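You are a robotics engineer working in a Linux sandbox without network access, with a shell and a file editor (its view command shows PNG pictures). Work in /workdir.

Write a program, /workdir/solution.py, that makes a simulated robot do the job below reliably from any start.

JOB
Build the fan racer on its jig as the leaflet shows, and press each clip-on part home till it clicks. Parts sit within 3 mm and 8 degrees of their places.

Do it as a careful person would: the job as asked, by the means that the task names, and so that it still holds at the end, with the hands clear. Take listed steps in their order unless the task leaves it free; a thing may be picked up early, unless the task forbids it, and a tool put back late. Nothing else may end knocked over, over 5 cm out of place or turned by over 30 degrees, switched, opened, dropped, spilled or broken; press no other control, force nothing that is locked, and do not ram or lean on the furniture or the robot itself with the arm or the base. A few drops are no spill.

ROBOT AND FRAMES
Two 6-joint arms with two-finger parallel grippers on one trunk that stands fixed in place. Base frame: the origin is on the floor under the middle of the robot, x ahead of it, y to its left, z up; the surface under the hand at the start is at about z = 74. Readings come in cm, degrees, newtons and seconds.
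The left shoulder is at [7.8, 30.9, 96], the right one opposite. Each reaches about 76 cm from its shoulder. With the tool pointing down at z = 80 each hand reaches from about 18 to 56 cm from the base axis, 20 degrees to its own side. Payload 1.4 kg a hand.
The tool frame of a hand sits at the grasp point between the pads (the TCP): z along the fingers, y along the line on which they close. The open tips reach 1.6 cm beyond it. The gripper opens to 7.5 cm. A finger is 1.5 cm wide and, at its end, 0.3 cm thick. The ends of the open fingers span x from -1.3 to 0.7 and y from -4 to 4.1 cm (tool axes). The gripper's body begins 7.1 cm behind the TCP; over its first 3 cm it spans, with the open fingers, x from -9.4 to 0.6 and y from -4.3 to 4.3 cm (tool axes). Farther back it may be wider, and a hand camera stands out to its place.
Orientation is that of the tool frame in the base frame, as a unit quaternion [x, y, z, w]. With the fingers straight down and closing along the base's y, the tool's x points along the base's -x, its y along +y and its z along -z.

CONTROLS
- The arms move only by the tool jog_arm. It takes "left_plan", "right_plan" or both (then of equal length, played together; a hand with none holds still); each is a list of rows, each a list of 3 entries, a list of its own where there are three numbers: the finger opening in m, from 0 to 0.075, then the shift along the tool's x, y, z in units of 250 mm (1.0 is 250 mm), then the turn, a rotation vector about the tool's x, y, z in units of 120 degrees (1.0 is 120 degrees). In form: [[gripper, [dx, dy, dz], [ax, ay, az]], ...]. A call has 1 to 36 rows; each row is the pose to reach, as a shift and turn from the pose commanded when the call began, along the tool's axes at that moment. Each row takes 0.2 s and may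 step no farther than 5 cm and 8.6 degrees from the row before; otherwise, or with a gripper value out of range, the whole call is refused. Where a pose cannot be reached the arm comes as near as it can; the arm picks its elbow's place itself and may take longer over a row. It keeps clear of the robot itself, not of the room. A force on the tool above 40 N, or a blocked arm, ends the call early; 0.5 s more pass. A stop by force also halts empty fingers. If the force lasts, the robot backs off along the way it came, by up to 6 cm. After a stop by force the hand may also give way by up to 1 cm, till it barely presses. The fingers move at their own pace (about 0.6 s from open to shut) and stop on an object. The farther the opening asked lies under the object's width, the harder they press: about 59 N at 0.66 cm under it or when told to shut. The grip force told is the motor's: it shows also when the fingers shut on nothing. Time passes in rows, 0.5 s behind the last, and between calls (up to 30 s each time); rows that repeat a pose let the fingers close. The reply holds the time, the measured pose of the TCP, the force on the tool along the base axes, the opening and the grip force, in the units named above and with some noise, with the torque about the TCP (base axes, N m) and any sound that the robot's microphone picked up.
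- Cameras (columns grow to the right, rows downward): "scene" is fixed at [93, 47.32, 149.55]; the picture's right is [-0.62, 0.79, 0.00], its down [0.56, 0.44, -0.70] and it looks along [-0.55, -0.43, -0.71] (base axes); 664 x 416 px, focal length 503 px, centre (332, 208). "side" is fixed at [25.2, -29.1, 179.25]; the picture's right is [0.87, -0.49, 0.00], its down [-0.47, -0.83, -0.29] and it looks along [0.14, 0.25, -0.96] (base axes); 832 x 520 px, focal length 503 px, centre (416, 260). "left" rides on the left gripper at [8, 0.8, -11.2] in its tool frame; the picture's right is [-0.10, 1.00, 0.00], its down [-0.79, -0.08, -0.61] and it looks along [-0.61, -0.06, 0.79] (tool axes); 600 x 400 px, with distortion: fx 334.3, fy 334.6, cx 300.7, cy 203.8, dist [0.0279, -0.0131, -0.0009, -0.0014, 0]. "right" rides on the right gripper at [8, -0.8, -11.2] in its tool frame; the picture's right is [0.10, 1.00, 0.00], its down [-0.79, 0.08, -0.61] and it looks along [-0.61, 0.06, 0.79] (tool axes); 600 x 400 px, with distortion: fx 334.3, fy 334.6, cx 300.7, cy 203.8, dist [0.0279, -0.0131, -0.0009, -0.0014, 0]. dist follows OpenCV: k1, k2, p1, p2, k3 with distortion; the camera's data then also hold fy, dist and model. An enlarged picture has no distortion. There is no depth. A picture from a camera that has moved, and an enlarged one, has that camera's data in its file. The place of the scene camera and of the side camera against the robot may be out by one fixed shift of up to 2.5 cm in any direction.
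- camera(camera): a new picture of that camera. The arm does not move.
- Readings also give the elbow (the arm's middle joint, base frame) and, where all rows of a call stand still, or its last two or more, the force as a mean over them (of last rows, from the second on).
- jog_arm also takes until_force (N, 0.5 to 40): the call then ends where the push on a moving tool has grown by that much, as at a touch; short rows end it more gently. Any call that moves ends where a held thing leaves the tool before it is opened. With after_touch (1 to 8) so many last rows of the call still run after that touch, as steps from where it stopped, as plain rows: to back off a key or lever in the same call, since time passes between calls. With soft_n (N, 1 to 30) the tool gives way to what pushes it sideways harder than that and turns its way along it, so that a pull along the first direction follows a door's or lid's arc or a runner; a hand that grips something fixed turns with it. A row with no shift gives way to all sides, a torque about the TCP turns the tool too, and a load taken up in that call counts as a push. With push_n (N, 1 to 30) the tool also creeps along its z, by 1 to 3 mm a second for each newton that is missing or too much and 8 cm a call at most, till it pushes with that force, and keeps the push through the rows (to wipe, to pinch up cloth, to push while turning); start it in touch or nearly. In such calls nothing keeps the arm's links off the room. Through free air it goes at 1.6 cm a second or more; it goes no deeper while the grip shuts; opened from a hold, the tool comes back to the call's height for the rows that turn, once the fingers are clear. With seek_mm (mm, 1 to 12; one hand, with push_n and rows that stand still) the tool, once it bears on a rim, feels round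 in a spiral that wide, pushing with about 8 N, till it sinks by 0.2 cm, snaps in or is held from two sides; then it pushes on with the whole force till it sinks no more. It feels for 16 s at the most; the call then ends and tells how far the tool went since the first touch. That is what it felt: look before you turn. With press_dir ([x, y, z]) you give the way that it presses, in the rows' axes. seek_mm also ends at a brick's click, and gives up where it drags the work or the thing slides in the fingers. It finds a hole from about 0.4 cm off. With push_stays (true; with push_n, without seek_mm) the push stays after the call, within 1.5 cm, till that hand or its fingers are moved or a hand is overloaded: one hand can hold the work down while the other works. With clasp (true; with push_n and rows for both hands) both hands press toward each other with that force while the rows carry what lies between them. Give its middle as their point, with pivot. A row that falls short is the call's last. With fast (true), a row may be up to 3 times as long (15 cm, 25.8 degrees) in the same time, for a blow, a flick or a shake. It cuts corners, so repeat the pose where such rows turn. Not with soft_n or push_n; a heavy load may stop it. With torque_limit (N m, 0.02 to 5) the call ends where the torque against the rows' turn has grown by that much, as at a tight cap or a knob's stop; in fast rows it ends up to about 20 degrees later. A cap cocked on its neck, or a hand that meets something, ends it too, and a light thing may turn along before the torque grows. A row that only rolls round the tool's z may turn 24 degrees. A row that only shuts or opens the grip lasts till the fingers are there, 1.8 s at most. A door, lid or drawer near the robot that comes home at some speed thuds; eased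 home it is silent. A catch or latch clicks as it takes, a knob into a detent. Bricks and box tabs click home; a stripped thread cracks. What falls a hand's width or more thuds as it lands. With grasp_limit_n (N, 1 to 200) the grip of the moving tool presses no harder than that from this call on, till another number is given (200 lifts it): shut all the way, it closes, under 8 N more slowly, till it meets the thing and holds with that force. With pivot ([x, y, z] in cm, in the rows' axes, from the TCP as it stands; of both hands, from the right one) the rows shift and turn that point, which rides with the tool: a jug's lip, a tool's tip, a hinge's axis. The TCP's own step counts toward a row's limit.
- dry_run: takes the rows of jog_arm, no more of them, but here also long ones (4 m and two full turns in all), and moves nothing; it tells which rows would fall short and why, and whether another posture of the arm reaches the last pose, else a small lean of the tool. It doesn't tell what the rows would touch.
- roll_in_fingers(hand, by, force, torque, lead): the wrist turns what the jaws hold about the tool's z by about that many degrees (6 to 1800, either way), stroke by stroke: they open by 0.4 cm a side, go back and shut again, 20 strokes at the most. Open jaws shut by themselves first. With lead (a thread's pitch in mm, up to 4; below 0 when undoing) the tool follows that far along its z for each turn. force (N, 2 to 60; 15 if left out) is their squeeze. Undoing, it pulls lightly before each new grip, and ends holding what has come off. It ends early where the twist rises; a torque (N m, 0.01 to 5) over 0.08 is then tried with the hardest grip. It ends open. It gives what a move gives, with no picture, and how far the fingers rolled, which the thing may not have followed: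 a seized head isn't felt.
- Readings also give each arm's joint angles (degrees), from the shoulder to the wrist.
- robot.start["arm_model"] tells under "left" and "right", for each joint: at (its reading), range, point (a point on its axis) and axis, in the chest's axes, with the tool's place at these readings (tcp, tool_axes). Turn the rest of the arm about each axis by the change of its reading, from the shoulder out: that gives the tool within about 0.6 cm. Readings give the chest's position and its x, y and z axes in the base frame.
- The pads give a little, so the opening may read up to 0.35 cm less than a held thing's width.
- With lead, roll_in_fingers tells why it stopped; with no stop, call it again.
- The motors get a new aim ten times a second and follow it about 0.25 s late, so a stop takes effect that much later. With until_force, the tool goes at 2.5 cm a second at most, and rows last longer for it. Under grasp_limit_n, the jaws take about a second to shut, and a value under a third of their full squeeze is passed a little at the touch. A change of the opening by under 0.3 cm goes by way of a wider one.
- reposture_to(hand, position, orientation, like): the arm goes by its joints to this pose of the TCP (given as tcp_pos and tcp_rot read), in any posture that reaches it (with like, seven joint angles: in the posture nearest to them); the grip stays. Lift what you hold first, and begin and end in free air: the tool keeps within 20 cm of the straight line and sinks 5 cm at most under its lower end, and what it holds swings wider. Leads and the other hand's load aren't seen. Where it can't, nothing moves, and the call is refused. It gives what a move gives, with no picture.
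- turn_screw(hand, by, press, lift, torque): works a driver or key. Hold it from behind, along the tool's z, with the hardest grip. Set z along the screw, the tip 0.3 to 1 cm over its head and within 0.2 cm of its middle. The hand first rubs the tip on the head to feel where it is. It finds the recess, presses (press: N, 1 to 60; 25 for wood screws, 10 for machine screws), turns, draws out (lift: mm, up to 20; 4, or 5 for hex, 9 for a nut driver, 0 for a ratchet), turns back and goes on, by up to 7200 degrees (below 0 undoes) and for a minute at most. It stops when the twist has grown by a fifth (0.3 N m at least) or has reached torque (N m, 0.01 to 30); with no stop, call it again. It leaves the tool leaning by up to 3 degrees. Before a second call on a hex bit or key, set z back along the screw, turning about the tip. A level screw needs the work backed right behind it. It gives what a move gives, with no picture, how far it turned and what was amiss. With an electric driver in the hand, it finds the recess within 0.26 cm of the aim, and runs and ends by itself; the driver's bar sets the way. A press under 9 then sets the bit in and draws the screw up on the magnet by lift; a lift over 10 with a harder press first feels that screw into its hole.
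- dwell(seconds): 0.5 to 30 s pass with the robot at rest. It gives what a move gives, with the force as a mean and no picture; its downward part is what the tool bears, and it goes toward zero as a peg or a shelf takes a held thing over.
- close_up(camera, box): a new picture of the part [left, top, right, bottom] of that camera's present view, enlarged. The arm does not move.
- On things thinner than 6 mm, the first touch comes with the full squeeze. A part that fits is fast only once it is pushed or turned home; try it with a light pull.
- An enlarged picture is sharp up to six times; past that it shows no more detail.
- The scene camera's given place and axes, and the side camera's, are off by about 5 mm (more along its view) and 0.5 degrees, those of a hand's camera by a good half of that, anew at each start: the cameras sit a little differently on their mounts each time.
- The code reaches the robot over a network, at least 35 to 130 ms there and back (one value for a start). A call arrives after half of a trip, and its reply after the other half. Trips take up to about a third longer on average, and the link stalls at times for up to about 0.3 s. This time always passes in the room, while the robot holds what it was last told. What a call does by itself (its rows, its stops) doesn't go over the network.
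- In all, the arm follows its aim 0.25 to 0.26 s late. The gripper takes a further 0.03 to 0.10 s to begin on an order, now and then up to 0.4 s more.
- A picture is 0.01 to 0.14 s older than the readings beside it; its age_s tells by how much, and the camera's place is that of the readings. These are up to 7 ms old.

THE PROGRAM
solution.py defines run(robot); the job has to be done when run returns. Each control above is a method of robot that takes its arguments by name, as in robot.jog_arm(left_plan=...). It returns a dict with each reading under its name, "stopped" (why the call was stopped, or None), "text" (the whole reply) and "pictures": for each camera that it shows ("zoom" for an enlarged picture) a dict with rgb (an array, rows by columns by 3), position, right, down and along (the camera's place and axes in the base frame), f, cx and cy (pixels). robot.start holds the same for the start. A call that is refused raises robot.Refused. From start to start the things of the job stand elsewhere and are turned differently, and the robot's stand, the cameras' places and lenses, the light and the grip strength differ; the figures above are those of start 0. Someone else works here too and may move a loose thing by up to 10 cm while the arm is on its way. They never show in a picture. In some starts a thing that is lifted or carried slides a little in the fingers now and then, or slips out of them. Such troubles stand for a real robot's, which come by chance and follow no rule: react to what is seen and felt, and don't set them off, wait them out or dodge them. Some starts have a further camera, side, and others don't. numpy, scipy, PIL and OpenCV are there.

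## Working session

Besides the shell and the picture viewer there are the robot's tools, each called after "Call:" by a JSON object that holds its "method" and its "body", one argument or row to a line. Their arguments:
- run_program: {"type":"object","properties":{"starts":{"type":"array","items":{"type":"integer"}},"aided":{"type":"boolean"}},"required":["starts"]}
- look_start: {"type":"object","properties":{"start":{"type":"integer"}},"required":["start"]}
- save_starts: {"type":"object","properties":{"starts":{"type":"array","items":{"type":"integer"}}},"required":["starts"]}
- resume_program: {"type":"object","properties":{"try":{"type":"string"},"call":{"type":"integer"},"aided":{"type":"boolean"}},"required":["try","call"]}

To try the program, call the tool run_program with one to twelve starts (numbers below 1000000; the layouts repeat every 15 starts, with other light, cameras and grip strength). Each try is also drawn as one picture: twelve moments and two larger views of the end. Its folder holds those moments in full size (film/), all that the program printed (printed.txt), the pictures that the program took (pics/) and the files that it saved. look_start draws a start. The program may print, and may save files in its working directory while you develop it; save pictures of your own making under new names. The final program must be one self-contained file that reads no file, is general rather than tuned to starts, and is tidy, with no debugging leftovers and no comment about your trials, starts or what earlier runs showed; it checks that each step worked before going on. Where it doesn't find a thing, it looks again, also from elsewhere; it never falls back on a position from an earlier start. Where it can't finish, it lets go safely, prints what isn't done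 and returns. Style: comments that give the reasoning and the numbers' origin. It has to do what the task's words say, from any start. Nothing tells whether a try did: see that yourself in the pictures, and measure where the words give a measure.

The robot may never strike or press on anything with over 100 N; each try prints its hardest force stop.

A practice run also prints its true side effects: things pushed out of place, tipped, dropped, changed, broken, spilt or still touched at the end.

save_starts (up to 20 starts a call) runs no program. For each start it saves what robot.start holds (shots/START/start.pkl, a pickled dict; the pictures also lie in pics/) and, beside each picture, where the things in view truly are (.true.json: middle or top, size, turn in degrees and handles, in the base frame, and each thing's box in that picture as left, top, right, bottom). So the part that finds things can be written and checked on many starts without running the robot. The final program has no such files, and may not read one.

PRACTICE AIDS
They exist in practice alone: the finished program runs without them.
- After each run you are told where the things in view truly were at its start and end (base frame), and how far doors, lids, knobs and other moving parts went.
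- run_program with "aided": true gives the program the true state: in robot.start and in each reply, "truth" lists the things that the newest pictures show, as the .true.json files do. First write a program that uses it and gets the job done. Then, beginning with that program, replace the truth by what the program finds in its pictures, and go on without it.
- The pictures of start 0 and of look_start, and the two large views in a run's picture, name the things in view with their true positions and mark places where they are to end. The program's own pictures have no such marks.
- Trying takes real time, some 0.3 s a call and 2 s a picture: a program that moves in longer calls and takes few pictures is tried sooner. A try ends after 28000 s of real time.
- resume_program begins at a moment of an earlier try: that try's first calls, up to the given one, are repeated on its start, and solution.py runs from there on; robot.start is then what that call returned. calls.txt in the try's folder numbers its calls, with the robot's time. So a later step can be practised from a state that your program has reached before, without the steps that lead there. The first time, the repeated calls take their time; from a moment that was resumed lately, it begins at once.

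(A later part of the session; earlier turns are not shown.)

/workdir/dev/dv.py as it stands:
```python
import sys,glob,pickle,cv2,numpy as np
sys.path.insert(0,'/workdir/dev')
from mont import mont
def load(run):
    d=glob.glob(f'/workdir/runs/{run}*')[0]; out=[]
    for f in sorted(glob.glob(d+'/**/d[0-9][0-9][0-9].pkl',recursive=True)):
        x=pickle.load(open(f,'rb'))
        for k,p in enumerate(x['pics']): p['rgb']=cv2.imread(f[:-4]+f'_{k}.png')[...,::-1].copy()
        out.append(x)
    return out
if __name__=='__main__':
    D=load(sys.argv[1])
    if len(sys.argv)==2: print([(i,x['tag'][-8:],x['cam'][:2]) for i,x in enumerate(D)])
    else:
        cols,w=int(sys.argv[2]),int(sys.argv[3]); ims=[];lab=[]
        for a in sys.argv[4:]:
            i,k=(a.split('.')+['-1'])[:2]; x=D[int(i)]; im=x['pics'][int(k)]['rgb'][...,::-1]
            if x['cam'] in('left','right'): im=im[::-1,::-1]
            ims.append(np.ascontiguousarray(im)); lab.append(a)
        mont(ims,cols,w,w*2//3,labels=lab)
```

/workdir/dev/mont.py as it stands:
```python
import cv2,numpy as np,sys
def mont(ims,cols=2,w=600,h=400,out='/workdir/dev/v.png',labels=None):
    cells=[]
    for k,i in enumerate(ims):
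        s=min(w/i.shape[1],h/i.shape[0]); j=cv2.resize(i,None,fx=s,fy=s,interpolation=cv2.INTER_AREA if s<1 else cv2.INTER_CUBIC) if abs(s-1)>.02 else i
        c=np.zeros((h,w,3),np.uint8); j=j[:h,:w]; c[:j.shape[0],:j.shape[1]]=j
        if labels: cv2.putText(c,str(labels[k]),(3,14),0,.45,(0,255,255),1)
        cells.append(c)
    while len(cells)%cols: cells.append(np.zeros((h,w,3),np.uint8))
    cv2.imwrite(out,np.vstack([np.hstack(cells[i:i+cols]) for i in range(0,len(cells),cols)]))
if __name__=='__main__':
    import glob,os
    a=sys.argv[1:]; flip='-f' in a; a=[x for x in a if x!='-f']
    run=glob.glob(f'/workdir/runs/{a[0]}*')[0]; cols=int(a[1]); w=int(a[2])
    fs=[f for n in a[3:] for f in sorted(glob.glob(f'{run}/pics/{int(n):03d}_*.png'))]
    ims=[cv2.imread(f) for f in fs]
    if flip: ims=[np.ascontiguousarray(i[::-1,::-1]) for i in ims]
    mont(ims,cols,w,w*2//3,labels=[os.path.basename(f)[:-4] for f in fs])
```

```bash
cd /workdir && cat src/c_fit.py
```

```text
# ---------------------------------------------------------------------------------------------
# Measuring: the edges of the models are fitted to the edges in the pictures.
# ---------------------------------------------------------------------------------------------
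class Node:
    """An unknown pose, with what is believed about it before any picture is looked at."""

    def __init__(self, T, cm=None, degrees=None, spread=None):
        self.T, self.prior = T.copy(), T.copy()
        self.free = cm is not None or spread is not None
        if cm is not None:
            spread = np.diag(np.r_[rad(np.ones(3) * degrees), np.ones(3) * cm] ** 2)
        self.spread = spread if self.free else np.zeros((6, 6))
        self.firmness = np.linalg.inv(spread) if self.free else None


class Thing:
    """A model at a pose. Only things with a weight have their edges measured; all of them hide others."""

    def __init__(self, pieces, node, weight=1.0, lines=None):
        self.pieces, self.weight, self.lines = pieces, weight, lines
        self.node = node if isinstance(node, Node) else Node(node)


def camera_pose(picture):
    u, _, v = np.linalg.svd(np.array([picture["right"], picture["down"], picture["along"]], float).T)
    return pose(u @ v, picture["position"])


def tones(rgb):
    """Two hues and the brightness as logarithms, so that light and colour cast only add to them."""
    r, g, b = np.moveaxis(np.log(np.asarray(rgb, np.float32) + 8), -1, 0)
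    return np.stack([r - g, b - g, (r + g + b) / 3], -1)


class View:
    """A picture without distortion, the node of its camera, and the fingers that stand in its way."""

    def __init__(self, picture, eye, tint=(0, 0), hand=None):
        rgb = np.ascontiguousarray(picture["rgb"][..., :3])
        self.f, self.centre = float(picture["f"]), np.array([picture["cx"], picture["cy"]], float)
        if picture.get("dist") is not None:
            K = np.array([[self.f, 0, self.centre[0] - 0.5], [0, self.f, self.centre[1] - 0.5], [0, 0, 1]])
            raw = K.copy()
            raw[1, 1] = picture.get("fy", self.f)
            rgb = cv2.undistort(rgb, raw, np.array(picture["dist"], float), None, K)
        self.rgb = cv2.GaussianBlur(rgb.astype(np.float32), (0, 0), 0.7)
        self.size = np.array(rgb.shape[1::-1])
        self.eye, self.tint, self.hand = eye, np.r_[tint, 0], hand

    def pixels(self, points):
        inside = apply(inv(self.eye.T), points)
        return inside[..., :2] / np.maximum(inside[..., 2:], 1e-3) * self.f + self.centre

    def rays(self, pixels):
        flat = (np.asarray(pixels, float) - self.centre) / self.f
        return unit(np.concatenate([flat, np.ones(flat.shape[:-1] + (1,))], -1)) @ self.eye.T[:3, :3].T

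    def on_level(self, pixels, z):
        rays, origin = self.rays(pixels), self.eye.T[:3, 3]
        return origin + rays * (z - origin[2]) / np.minimum(rays[..., 2:], -1e-3)

    def holds(self, pixels, margin=0):
        return ((pixels > margin) & (pixels < self.size - margin)).all(-1)

    def colours(self, pixels):
        where = np.asarray(pixels - 0.5, np.float32).reshape(len(pixels), -1, 2)
        found = cv2.remap(self.rgb, where, None, cv2.INTER_LINEAR, borderMode=cv2.BORDER_REPLICATE)
        return found.reshape(pixels.shape[:-1] + (3,))

    def solids(self, things):
        found = [(t.pieces, t.node.T) for t in things]
        return found + [(self.hand[0], self.eye.T @ self.hand[1])] if self.hand else found


def model_edges(thing, origin):
    """The outlines and creases of a thing as seen from origin: their ends, the way out of the
    solid, whether each is an outline, whether it is smooth, its rounding and how far it is trusted."""
    T, found = thing.node.T, []
    o = (origin - T[:3, 3]) @ T[:3, :3]
    for piece in thing.pieces:
        if not piece.trust:
            continue
        a, b = piece.normals[piece.sides[:, 0]], piece.normals[piece.sides[:, 1]]
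        to = o - piece.ends[:, 0]
        front_a, front_b = (a * to).sum(1) > 0, (b * to).sum(1) > 0
        outline = front_a != front_b
        crease = front_a & front_b & ((a * b).sum(1) < 0.8) & (not piece.smooth)     # it bends by over 37 degrees
        keep = outline | crease
        ends, outline, mean = piece.ends[keep], outline[keep], unit(a + b)[keep]
        across = unit(np.cross(ends[:, 1] - ends[:, 0], to[keep]))
        across *= np.where((across * mean).sum(1) < 0, -1, 1)[:, None]
        ends = ends + piece.rounding * np.where(outline[:, None], across, mean)[:, None]
        found.append(np.c_[ends.reshape(-1, 6), across, outline,
                           np.full((len(ends), 3), (piece.smooth, piece.rounding, piece.trust))])
    found = np.vstack(found) if found else np.zeros((0, 13))
    ends, out = apply(T, found[:, :6].reshape(-1, 2, 3)), found[:, 6:9] @ T[:3, :3].T
    return ends, out, *(found[:, 9:11].T > 0), *found[:, 11:].T


def spaced(view, ends, spacing):
    """Points about spacing pixels apart on those parts of some segments that lie in the view, and
    the segment of each."""
    inside = apply(inv(view.eye.T), ends)
    low, high = np.zeros(len(ends)), np.ones(len(ends))
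    (left, top), (right, bottom) = (4 - view.centre) / view.f, (view.size - 4 - view.centre) / view.f
    for wall in ((1, 0, -left), (-1, 0, right), (0, 1, -top), (0, -1, bottom)):
        a, b = (inside @ wall).T
        cut = a / np.where(np.abs(a - b) < 1e-9, 1e-9, a - b)
        low, high = np.where(a < 0, np.maximum(low, cut), low), np.where(b < 0, np.minimum(high, cut), high)
        high[(a < 0) & (b < 0)] = -1
    cuts = np.c_[low, np.maximum(low, high)]
    tips = inside[:, :1] + cuts[..., None] * (inside[:, 1:] - inside[:, :1])
    depth = np.maximum(tips[..., 2], 1e-3)
    length = norm(np.diff(tips[..., :2] / depth[..., None], axis=1)[:, 0], axis=1) * view.f
    golden = np.arange(len(ends)) * 0.618 % 1      # short segments take turns at getting a point
    counts = np.where(high > low, np.minimum(length / spacing + golden, 40), 0).astype(int)
    which = np.repeat(np.arange(len(ends)), counts)
    s = (np.arange(len(which)) - np.repeat(np.cumsum(counts) - counts, counts) + 0.5) / counts[which]
    s = s * depth[which, 0] / (s * depth[which, 0] + (1 - s) * depth[which, 1])     # evenly in the picture
    s = cuts[which, 0] + s * (cuts[which, 1] - cuts[which, 0])
    return ends[which, 0] + s[:, None] * (ends[which, 1] - ends[which, 0]), which


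class Marks:
    """Points on the visible edges (or printed lines) of one thing in one view, and where they are found."""

    def __init__(self, view, things, thing, spacing, printed=False):
        self.view, self.thing, self.printed = view, thing, printed
        origin, T = view.eye.T[:3, 3], thing.node.T
        if printed:
            ends = apply(T, thing.lines)
            out, outline = np.cross(ends[:, 1] - ends[:, 0], EZ), np.zeros(len(ends), bool)
            smooth, rounding, trust = outline, np.zeros(len(ends)), np.ones(len(ends))
        else:
            ends, out, outline, smooth, rounding, trust = model_edges(thing, origin)
        points, which = spaced(view, ends, spacing)
        self.count = len(points)
        if not self.count:
            return
        far = norm(points - origin, axis=1)
        pixels = view.pixels(points)
        along = unit(view.pixels(points + 0.01 * unit(ends[which, 1] - ends[which, 0])) - pixels)
        across = along[:, ::-1] * (1, -1)
        across *= np.where(((view.pixels(points + 0.01 * unit(out[which])) - pixels) * across).sum(1) < 0, -1, 1)[:, None]
        # A ray to each side tells whether the edge is in sight and which colours meet there.
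        side = (1.5 + 0.5 * rounding[which] * view.f / far)[:, None] * across
        side = side * 4 if printed else side
        solids, me = view.solids(things), things.index(thing)
        hits = cast(origin, view.rays(np.vstack([pixels - side, pixels + side])), solids)
        reach, who, paint, normal = (h.reshape(2, self.count, *h.shape[1:]) for h in hits)
        slack = 0.25 + 8 * norm(side, axis=1) * far / view.f
        keep = (who[0] == me) & (np.abs(reach[0] - far) < slack) & (reach[1] > far - slack)
        keep &= (who[1] == me) | (outline[which] & (reach[1] > far - 0.3))
        keep &= (paint[1] != HIDDEN) & (paint[0] != HIDDEN)
        if printed:
            keep &= (paint == MAT).all(0)
        else:
            keep &= (paint[0] != paint[1]) | (((normal[0] * normal[1]).sum(1) < 0.85) & ~smooth[which])
        self.count = int(keep.sum())
        self.points, self.across = apply(inv(T), points[keep]), across[keep]
        self.paint, self.lit = paint[:, keep], normal[:, keep, 2]
        self.scale = view.f / far[keep]
        # The points of one edge err together, so a long edge counts for less than their number.
        crowd = np.bincount(which[keep], minlength=1)[which[keep]] * spacing / self.scale
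        self.trust = trust[which[keep]] * thing.weight * spacing / self.scale / np.sqrt(0.3 * np.maximum(crowd, 0.3))
        self.trust = np.minimum(self.trust, thing.weight) * np.where(self.paint[0] == self.paint[1], 0.4, 1)

    def search(self, reach):
        """Finds the likeliest edge within reach pixels across each point."""
        view = self.view
        self.pixels = view.pixels(apply(self.thing.node.T, self.points))
        steps = np.arange(-reach - 4, reach + 5)
        grid = self.pixels[:, None] + steps[:, None] * self.across[:, None]
        along = (self.across[:, ::-1] * (1, -1))[:, None]
        rgb = sum(view.colours(grid + k * along) for k in (-2, 0, 2)) / 3
        tone = tones(rgb) - view.tint
        at = lambda a, k: a[:, 3 + k:len(steps) - 3 + k]
        if self.printed:
            light = tone[..., 2]
            strength = at(light, 0) - (at(light, -3) + at(light, 3)) / 2
            ridge = at(light, 0) - np.maximum(at(light, -3), at(light, 3))
            hue = ((at(tone, 3) + at(tone, -3))[..., :2] / 2 - TONES[MAT, :2]) / 0.2
            score = np.clip(ridge / 0.06, 0, 1) * np.exp(-0.5 * (hue ** 2).sum(-1))
        else:
            inner, outer = (at(tone, -2) + at(tone, -3)) / 2, (at(tone, 2) + at(tone, 3)) / 2
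            strength = norm(at(rgb, 1) - at(rgb, -1), axis=-1) / (at(rgb, 0).mean(-1) + 25) ** 0.5
            want, play = TONES[self.paint][:, :, None], PLAY[self.paint][:, :, None]
            same = (self.paint[0] == self.paint[1])[:, None, None]
            step = want[0] - want[1] + 0.4 * (self.lit[0] - self.lit[1])[:, None, None] * EZ
            bleed = 0.2 * norm(step[..., :2], axis=-1, keepdims=True)     # a bright paint tints its neighbour
            miss = ((inner - outer - step) / (np.hypot(*play) * np.where(same, (1, 1, 0.7), 1) + bleed)) ** 2
            for seen, k in ((inner, 0), (outer, 1)):
                miss[..., :2] += 0.5 * ((seen - want[k])[..., :2] / (np.hypot(play[k][..., :2], 0.06) + bleed)) ** 2
            score = strength ** 2 / (strength ** 2 + 0.6) / (1 + miss.sum(-1) / 6) ** 3
        before, here, after = strength[:, :-2], strength[:, 1:-1], strength[:, 2:]
        score = score[:, 1:-1] * ((here >= before) & (here > after)) * view.holds(grid[:, 4:-4], 3)
        best = (score / (1 + (steps[4:-4] / reach) ** 2)).argmax(1)
        before, here, after, self.score = (a[np.arange(self.count), best] for a in (before, here, after, score))
        self.offset = steps[4:-4][best] + 0.5 * (after - before) / np.maximum(2 * here - before - after, 1e-6)
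        self.score = np.minimum(self.score / 0.5, 1)

    def errors(self):
        """How far the found edges lie from the model's (pixels), and how that changes as a point moves."""
        view, points = self.view, apply(self.thing.node.T, self.points)
        inside = apply(inv(view.eye.T), points)
        error = self.offset - ((view.pixels(points) - self.pixels) * self.across).sum(1)
        slope = np.c_[self.across, -(self.across * inside[:, :2]).sum(1) / inside[:, 2]] * view.f / inside[:, 2:]
        return error, slope @ view.eye.T[:3, :3].T, points

    def noise(self):
        """An edge is found to about half a pixel, and the models are right to about 0.15 mm."""
        return np.hypot(0.45, 0.015 * self.scale)


class Tie:
    """The belief that one node (a held part) keeps the pose relative in the frame of another (a camera)."""

    def __init__(self, carrier, rider, relative, spread):
        self.carrier, self.rider, self.relative, self.firmness = carrier, rider, relative, np.linalg.inv(spread)

    def terms(self):
        R, arm = self.carrier.T[:3, :3], self.rider.T[:3, 3] - self.carrier.T[:3, 3]
        by_rider = np.kron(np.eye(2), R.T)
        by_carrier = -by_rider @ np.block([[np.eye(3), np.zeros((3, 3))], [-skew(arm), np.eye(3)]])
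        return gap(inv(self.carrier.T) @ self.rider.T, self.relative), by_carrier, by_rider


class Fit:
    """Fits all free nodes of some views and things at once, searching ever closer (reaches, in cm at
    the thing) to where the last round left the edges."""

    def __init__(self, views, things, reaches=(0.5, 0.25, 0.12, 0.06), tie=None, spacing=7):
        nodes = [v.eye for v in views] + [t.node for t in things] + ([tie.carrier, tie.rider] if tie else [])
        self.nodes = [n for n in dict.fromkeys(nodes) if n.free]
        self.tie = tie
        for reach in reaches:
            self.marks = []
            for view, thing in product(views, things):
                if thing.weight and (view.eye.free or thing.node.free or not self.nodes):
                    sparse = spacing if thing.node.free else 2 * spacing
                    self.marks.append(Marks(view, things, thing, sparse))
                    if thing.lines is not None and reach < 1.6:     # farther off, one line passes for the next
                        self.marks.append(Marks(view, things, thing, sparse, printed=True))
            self.marks = [m for m in self.marks if m.count]
            for m in self.marks:
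                m.reach = int(np.clip(reach * np.median(m.scale), 3, 60))
                m.search(m.reach)
            for narrowing in (1, 0.5, 0.25, 0.15):
                self.improve(narrowing)

    def span(self, node):
        k = 6 * self.nodes.index(node)
        return slice(k, k + 6)

    def improve(self, narrowing):
        """One Gauss-Newton step, in which edges that are far off count for little."""
        n = 6 * len(self.nodes)
        H, g = np.zeros((n, n)), np.zeros(n)
        for node in self.nodes:
            H[self.span(node), self.span(node)] += node.firmness
            g[self.span(node)] += node.firmness @ gap(node.prior, node.T)
        for m in self.marks:
            error, slope, points = m.errors()
            noise = m.noise()
            m.agreed = m.score / (1 + (error / np.maximum(2.5 * noise, narrowing * m.reach)) ** 2) ** 2
            J = np.zeros((m.count, n))
            for node, sign in ((m.thing.node, 1), (m.view.eye, -1)):
                if node.free:
                    J[:, self.span(node)] += sign * np.c_[np.cross(points - node.T[:3, 3], slope), slope]
            weighted = J.T * (m.agreed * m.trust / noise ** 2)
            H, g = H + weighted @ J, g + weighted @ error
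        if self.tie:
            error, J = self.tie_terms()
            H, g = H + J.T @ self.tie.firmness @ J, g - J.T @ self.tie.firmness @ error
        self.spread = np.linalg.inv(H)
        step = self.spread @ g
        for node in self.nodes:
            node.T = nudged(node.T, step[self.span(node)])
            node.spread = self.spread[self.span(node), self.span(node)]

    def tie_terms(self):
        error, by_carrier, by_rider = self.tie.terms()
        J = np.zeros((6, 6 * len(self.nodes)))
        for node, by in ((self.tie.carrier, by_carrier), (self.tie.rider, by_rider)):
            if node.free:
                J[:, self.span(node)] = by
        return error, J

    def support(self, thing=None, view=None, printed=False):
        """The share of the expected edges that was found in its place, and how many were expected."""
        chosen = [m for m in self.marks
                  if thing in (None, m.thing) and view in (None, m.view) and m.printed == printed]
        total = sum(m.trust.sum() for m in chosen)
        return sum((m.agreed * m.trust).sum() for m in chosen) / max(total, 1e-6), sum(m.count for m in chosen)


def mat_tint(rgb, tint=(0, 0)):
    """The colour cast of a picture: how far its commonest green lies from the mat's usual one."""
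    hues = tones(rgb[::4, ::4, :3]).reshape(-1, 3)[:, :2] - TONES[MAT, :2]
    found = np.array(tint, float)
    for width in (0.15, 0.1, 0.07, 0.05, 0.05):
        weight = np.exp(-0.5 * ((hues - found) ** 2).sum(1) / width ** 2) * (hues[:, 0] < 0.24)
        found = weight @ hues / max(weight.sum(), 1e-6)
    return found if weight.mean() > 0.02 else np.array(tint, float)


def paint_odds(rgb, tint):
    """For each pixel, how likely each paint is."""
    tone = tones(rgb) - tint
    miss = (((tone[..., None, :] - TONES) / PLAY) ** 2).sum(-1)
    like = (1 + miss / 8) ** -5.5 / PLAY.prod(1)
    like[..., [HIDDEN, CHROME, PRINT]] = 0
    return like / like.sum(-1, keepdims=True)


def align_roughly(view, things, rng):
    """Moves a camera, within what is believed of it, to where the colours of its picture agree best with
    the things. The edge fit takes over from there."""
    eye, cell = view.eye, view.size[0] / 100
    columns, rows = np.meshgrid(*(np.arange(cell / 2, n, cell) for n in view.size))
    rays = view.rays(np.c_[columns.ravel(), rows.ravel()])
    reach, who, paint, _ = cast(eye.T[:3, 3], rays, view.solids(things))
    painted = paint.reshape(rows.shape).astype(np.float32)
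    hidden = cv2.dilate((painted == HIDDEN).astype(np.uint8), np.ones((3, 3))) > 0
    kernel = np.ones((9, 9))
    border = (cv2.dilate(painted, kernel) != cv2.erode(painted, kernel)) & ~hidden & (painted >= 0)
    chosen = rng.permutation(np.flatnonzero(border))[:1500]
    if len(chosen) < 50:
        return
    points, paint = eye.T[:3, 3] + rays[chosen] * reach[chosen, None], paint[chosen]
    weight = np.bincount(paint)[paint] ** -0.4      # small patches tell more than their size
    odds = paint_odds(cv2.resize(view.rgb, None, fx=2 / cell, fy=2 / cell, interpolation=cv2.INTER_AREA), view.tint)
    for alike in ([WOOD, BOARD, LABEL, BRASS], [WHITE, LABEL, STEEL], [BLACK, STEEL], [ORANGE, COPPER]):
        odds[..., alike] = np.maximum(odds[..., alike], 0.7 * odds[..., alike].sum(-1, keepdims=True))
    odds[..., [CHROME, PRINT]] = odds[..., [MAT, BLUE]]
    blind = cv2.resize(hidden.astype(np.uint8), odds.shape[1::-1], interpolation=cv2.INTER_NEAREST) > 0
    odds[blind] = 0.4
    mean, spread, firmness = np.zeros(6), 2 * eye.spread, np.linalg.inv(eye.spread)
    for blur in (3, 2.5, 2, 1.5, 1, 1):
        soft = cv2.copyMakeBorder(cv2.GaussianBlur(odds.astype(np.float32), (0, 0), blur), 1, 1, 1, 1, cv2.BORDER_CONSTANT)
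        soft[[0, -1]] = soft[:, [0, -1]] = 0.4
        twists = rng.multivariate_normal(mean, spread, 400)
        turns = Rotation.from_rotvec(twists[:, :3]).as_matrix() @ eye.T[:3, :3]
        inside = (points - eye.T[:3, 3] - twists[:, None, 3:]) @ turns
        at = (inside[..., :2] / np.maximum(inside[..., 2:], 1e-3) * view.f + view.centre) * 2 / cell + 1
        at = np.clip(at, 0, np.array(soft.shape[1::-1]) - 1).astype(int)
        score = soft[at[..., 1], at[..., 0], paint] @ weight / weight.sum()
        best = twists[np.argsort(0.001 * (twists @ firmness * twists).sum(1) - score)[:30]]
        mean, spread = best.mean(0), 1.3 * np.cov(best.T) + 0.003 * eye.spread
    eye.T = nudged(eye.T, mean)
```

```bash
cd /workdir && cat dev/lib.py dev/kin0.py dev/base.py
```

```text
import os
os.environ['OMP_NUM_THREADS']=os.environ['OPENBLAS_NUM_THREADS']='1'
import sys,pickle,json,glob
sys.path.insert(0,'/workdir/dev')
for f in sorted(glob.glob('/workdir/src/*.py')): exec(compile(open(f).read(),f,'exec'))
from dv import load
from mont import mont
np.set_printoptions(suppress=True,precision=3,linewidth=170)
def meas(r,side): return pose(Rotation.from_quat(r[side+'_tcp_rot']).as_matrix(),r[side+'_tcp_pos'])
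def draw(view,fit,scale=1,flip=None,crop=None):
    im=np.clip(view.rgb[...,::-1],0,255).astype(np.uint8)
    if scale!=1: im=cv2.resize(im,None,fx=scale,fy=scale,interpolation=cv2.INTER_CUBIC)
    im=np.ascontiguousarray(im)
    for m in (fit.marks if fit else []):
        if m.view is view:
            px=view.pixels(apply(m.thing.node.T,m.points))*scale
            for p,a in zip(px,m.agreed):
                c=(0,255,0) if a>.4 else (0,255,255) if a>.1 else (0,0,255)
                cv2.circle(im,tuple(np.round((p-.5)*8).astype(int)),5 if scale<1.5 else 8,c,-1,cv2.LINE_AA,3)
    if crop is not None:
        c=(np.array(crop)*scale).astype(int); im=im[max(0,c[1]):c[3],max(0,c[0]):c[2]]
    if (view.hand is not None) if flip is None else flip: im=np.ascontiguousarray(im[::-1,::-1])
    return im
def truths(s):
    seen={}
    for f in glob.glob(f'/workdir/shots/{s%15}/pics/*.true.json'):
        for t in json.load(open(f))['things']: seen[(t['name'],tuple(t['centre']))]=t
    return [t for k,t in sorted(seen.items())]
def matpose(s):
    g=[t for t in truths(s) if t['name']=='fan guard'][0]['centre']; return shift(g[0]+.48,g[1]+21.98,75.2)
def kindof(name): return 'wheels' if 'wheel' in name else name.split()[-1]
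def tpose(t,M=None):
    k=kindof(t['name'])
    if k=='motor': return M@shift(10.0,-30.37,1.38)@turn(EZ,-90)
    if k=='propeller': return M@shift(.5,-30.47,1.0)@turn(EZ,-90)
    c=np.vstack([q.corners for q in SHAPES[k]]); mid=(c.min(0)+c.max(0))/2
    T=shift(*t['centre'])@turn(EZ,t['yaw'])@shift(*-mid)
    if k!='wheels' and t['tilt']==0: T[2,3]=t['foot_top_z'][0]
    return T
def oldfingers(w):
    L=[]
    for s in(-1,1):
        for prof in ([(1.6,-.6,.3),(-1.1,-3.4,.75)],[(-1.1,-3.4,.75),(-6.,-8.5,2.9),(-7.5,-9.4,2.9)]):
            L.append(Piece([(x,s*(w/2+y),z) for z,xb,t in prof for x in(xb,.65) for y in(0,t)],HIDDEN,.12,0))
    return L+[box((-9.4,.7),(-4.8,4.8),(-11,-6.9),HIDDEN,trust=0)]
def mkviews(x,cm=1.,degrees=4):
    cam=x['cam']; T=camera_pose(x['pics'][0]); eye=Node(T,cm,degrees); hand=None
    if cam in('left','right'): hand=(oldfingers(x['r'][cam+'_width']),inv(T)@meas(x['r'],cam))
    return [View(p,eye,hand=hand) for p in x['pics']]
def trueworld(s):
    M=matpose(s); th=[Thing(MAT_SHAPE,M,lines=MAT_LINES),Thing(CHASSIS_SHAPE,M@CHASSIS_ON_MAT)]
    for t in truths(s):
        k=kindof(t['name'])
        if t['tilt']==0 or k=='motor': th.append(Thing(SHAPES[k],tpose(t,M),.7))
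    return th
rng=np.random.default_rng(0)
def locate(V,th,fine=True):
    t=mat_tint(V[0].rgb)
    for v in V: v.tint=np.r_[t,0]
    align_roughly(V[0],th,rng); f=Fit(V[:1],th,(1.2,.7,.4,.25))
    if fine: f=Fit(V,th,(.25,.12,.08))
    return f
import numpy as np, cv2
from scipy.spatial.transform import Rotation as Rot
def rotv(v): return cv2.Rodrigues(np.asarray(v,float))[0]
def pose(R,p):
    T=np.eye(4); T[:3,:3]=R; T[:3,3]=p; return T
def inv(T): return pose(T[:3,:3].T,-T[:3,:3].T@T[:3,3])
def unit(v): v=np.asarray(v,float); return v/np.linalg.norm(v)
BASE={'left':np.array([6.,30.,96.]),'right':np.array([6.,-30.,96.])}
L1,L2,EL=26.4,25.224,13.762
EZ=np.array([0,0,1.])
def fk(side,q):
    a,q2,q4,q5,s,ro=np.radians(q)
    er=np.array([np.cos(a),np.sin(a),0]); n=np.array([-np.sin(a),np.cos(a),0])
    d=lambda t: np.sin(t)*er+np.cos(t)*EZ
    u=d(q2+q4+q5)
    W=BASE[side]+2*er+L1*d(q2)+L2*d(q2+q4-np.radians(EL))+7.4*u
    z=np.cos(s)*u+np.sin(s)*n; x0=np.cross(n,u); x=np.cos(ro)*x0+np.sin(ro)*np.cross(z,x0)
    return pose(np.array([x,np.cross(z,x),z]).T,W+16.63*z+4.4*x)
def ik(side,T):
    R=T[:3,:3]; x=R[:,0]; z=R[:,2]
    W=T[:3,3]-16.63*z-4.4*x-BASE[side]
    a=np.arctan2(W[1],W[0]); er=np.array([np.cos(a),np.sin(a),0]); n=np.array([-np.sin(a),np.cos(a),0])
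    zr,zn,zz=z@er,z@n,z[2]
    h=np.hypot(zr,zz); ur,uz=zr/h,zz/h
    r=np.hypot(W[0],W[1])-2-7.4*ur; zc=W[2]-7.4*uz
    d=np.hypot(r,zc)
    c=(d*d-L1*L1-L2*L2)/(2*L1*L2)
    bend=np.arccos(np.clip(c,-1,1))
    q2=np.degrees(np.arctan2(r,zc)-np.arctan2(L2*np.sin(bend),L1+L2*np.cos(bend))); q4=np.degrees(bend)+EL
    q5=np.degrees(np.arctan2(ur,uz))%360-q2-q4
    u=ur*er+uz*EZ; x0=np.cross(n,u); y0=np.cross(z,x0)
    return np.array([np.degrees(a),q2,q4,q5,np.degrees(np.arcsin(zn)),np.degrees(np.arctan2(x@y0,x@x0))])
LO=np.array([-100,-30,32,-82,-75,-112]); HI=np.array([100,110,165,84,75,112])
def okq(q): return bool(np.all(q>=LO) and np.all(q<=HI))
import time,pickle,json
R0=np.diag([-1.,1.,-1.])
def toolR(head,tilt,roll=0):
    return rotv([0,0,np.radians(head)])@rotv([0,-np.radians(tilt),0])@R0@rotv([0,0,np.radians(roll)])
def meas(r,side): return pose(Rot.from_quat(r[side+'_tcp_rot']).as_matrix(),r[side+'_tcp_pos'])
def camT(p): return pose(np.array([p['right'],p['down'],p['along']]).T,p['position'])
LOG=[]
class Arm:
    def __init__(s,robot,side):
        s.robot=robot; s.side=side; s.cmd=meas(robot.start,side); s.g=0.075; s.last=robot.start
        s.eye=inv(s.cmd)@camT(robot.start['pictures'][side])
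    def row(s,T):
        D=inv(s.cmd)@T
        return [s.g,list(D[:3,3]/25),list(np.degrees(Rot.from_matrix(D[:3,:3]).as_rotvec())/120)]
    def line(s,T,step=3.0,ang=7.0,n=None,A=None):
        A=s.cmd if A is None else A
        D=inv(A)@T; rv=Rot.from_matrix(D[:3,:3]).as_rotvec()
        n=n or max(1,int(np.ceil(max(np.linalg.norm(D[:3,3])/step,np.degrees(np.linalg.norm(rv))/ang))))
        return [A@pose(rotv(rv*k/n),D[:3,3]*k/n) for k in range(1,n+1)]
    def play(s,Ts,g=None,hold=0,quiet=False,**kw):
        if g is not None: s.g=g
        Ts=list(Ts)+[Ts[-1]]*hold
        for i in range(0,len(Ts),36):
            r=s.robot.jog_arm(**{s.side+'_plan':[s.row(T) for T in Ts[i:i+36]]},**kw)
            s.cmd=Ts[i:i+36][-1].copy()
        s.last=r; T=s.cmd
        M=meas(r,s.side); E=Rot.from_matrix(M[:3,:3]@T[:3,:3].T).as_rotvec()
        if not quiet: print(s.side,'go',np.round(T[:3,3],2),'err',np.round(M[:3,3]-T[:3,3],2),np.round(np.degrees(E),2),'F',r[s.side+'_wrist_force'],'w',r[s.side+'_width'],r['stopped'],'t',r['time'])
        return r
    def go(s,T,g=None,hold=0,step=3.0,ang=7.0,n=None,**kw): return s.play(s.line(T,step,ang,n),g,hold,**kw)
    def swing(s,T,lift=90,hold=2,**kw):
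        """joint-space path, kept above lift"""
        qa,qb=ik(s.side,s.cmd),ik(s.side,T); za,zb=s.cmd[2,3],T[2,3]
        way=[]
        for t in np.linspace(0,1,9):
            X=fk(s.side,qa+(qb-qa)*t)
            if 0<t<1:
                for dz in np.arange(0,max(0,lift-X[2,3]),.5)[::-1]:
                    Y=X.copy(); Y[2,3]+=dz
                    if okq(ik(s.side,Y)): X=Y; break
            way.append(X)
        Ts=[]
        for A,B in zip(way[:-1],way[1:]): Ts+=s.line(B,4.5,8,A=A)
        return s.play(Ts,hold=hold,**kw)
    def viewpose(s,P,az,el,D=19,pix=(300,110),zmin=82):
        """camera looks at P along azimuth az, el below the horizon"""
        want=np.array([np.cos(np.radians(el))*np.cos(np.radians(az)),np.cos(np.radians(el))*np.sin(np.radians(az)),-np.sin(np.radians(el))])
        ray=s.eye[:3,:3]@unit([(pix[0]-300.7)/334.3,(pix[1]-203.8)/334.3,1]); best=None
        for head in range(-180,180,20):
          for tilt in range(0,61,10):
            for roll in range(-180,180,15):
                R=toolR(head,tilt,roll); v=R@ray
                cost=np.degrees(np.arccos(np.clip(v@want,-1,1)))+.05*tilt
                if best and cost>best[0]: continue
                p=np.asarray(P)-D*v-R@s.eye[:3,3]
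                if min(p[2]+2*R[2,2]-4.3*abs(R[2,1]),p[2]-9.4*R[2,0]-7*R[2,2]-4.3*abs(R[2,1]),(P-D*v)[2]-4)<zmin: continue
                T=pose(R,p)
                if okq(ik(s.side,T)): best=(cost,T)
        return best
    def shoot(s,tag,boxes,dw=1.0):
        r=s.robot.dwell(seconds=dw)
        p=s.robot.camera(camera=s.side)['pictures'][s.side]; out=[p]
        for b in boxes: out.append(s.robot.close_up(camera=s.side,box=list(b))['pictures']['zoom'])
        save(tag,s.side,out,r)
def save(tag,cam,pics,r=None):
    n=len(LOG); LOG.append(tag)
    for k,p in enumerate(pics): cv2.imwrite(f'd{n:03d}_{k}.png',p['rgb'][...,::-1])
    pickle.dump(dict(tag=tag,cam=cam,pics=[{k:v for k,v in p.items() if k!='rgb'} for p in pics],r={k:v for k,v in (r or {}).items() if k!='pictures'}),open(f'd{n:03d}.pkl','wb'))
def proj(p,P):
    X=(np.asarray(P)-p['position'])@camT(p)[:3,:3]; return X[:2]/X[2]*p['f']+[p['cx'],p['cy']]
```

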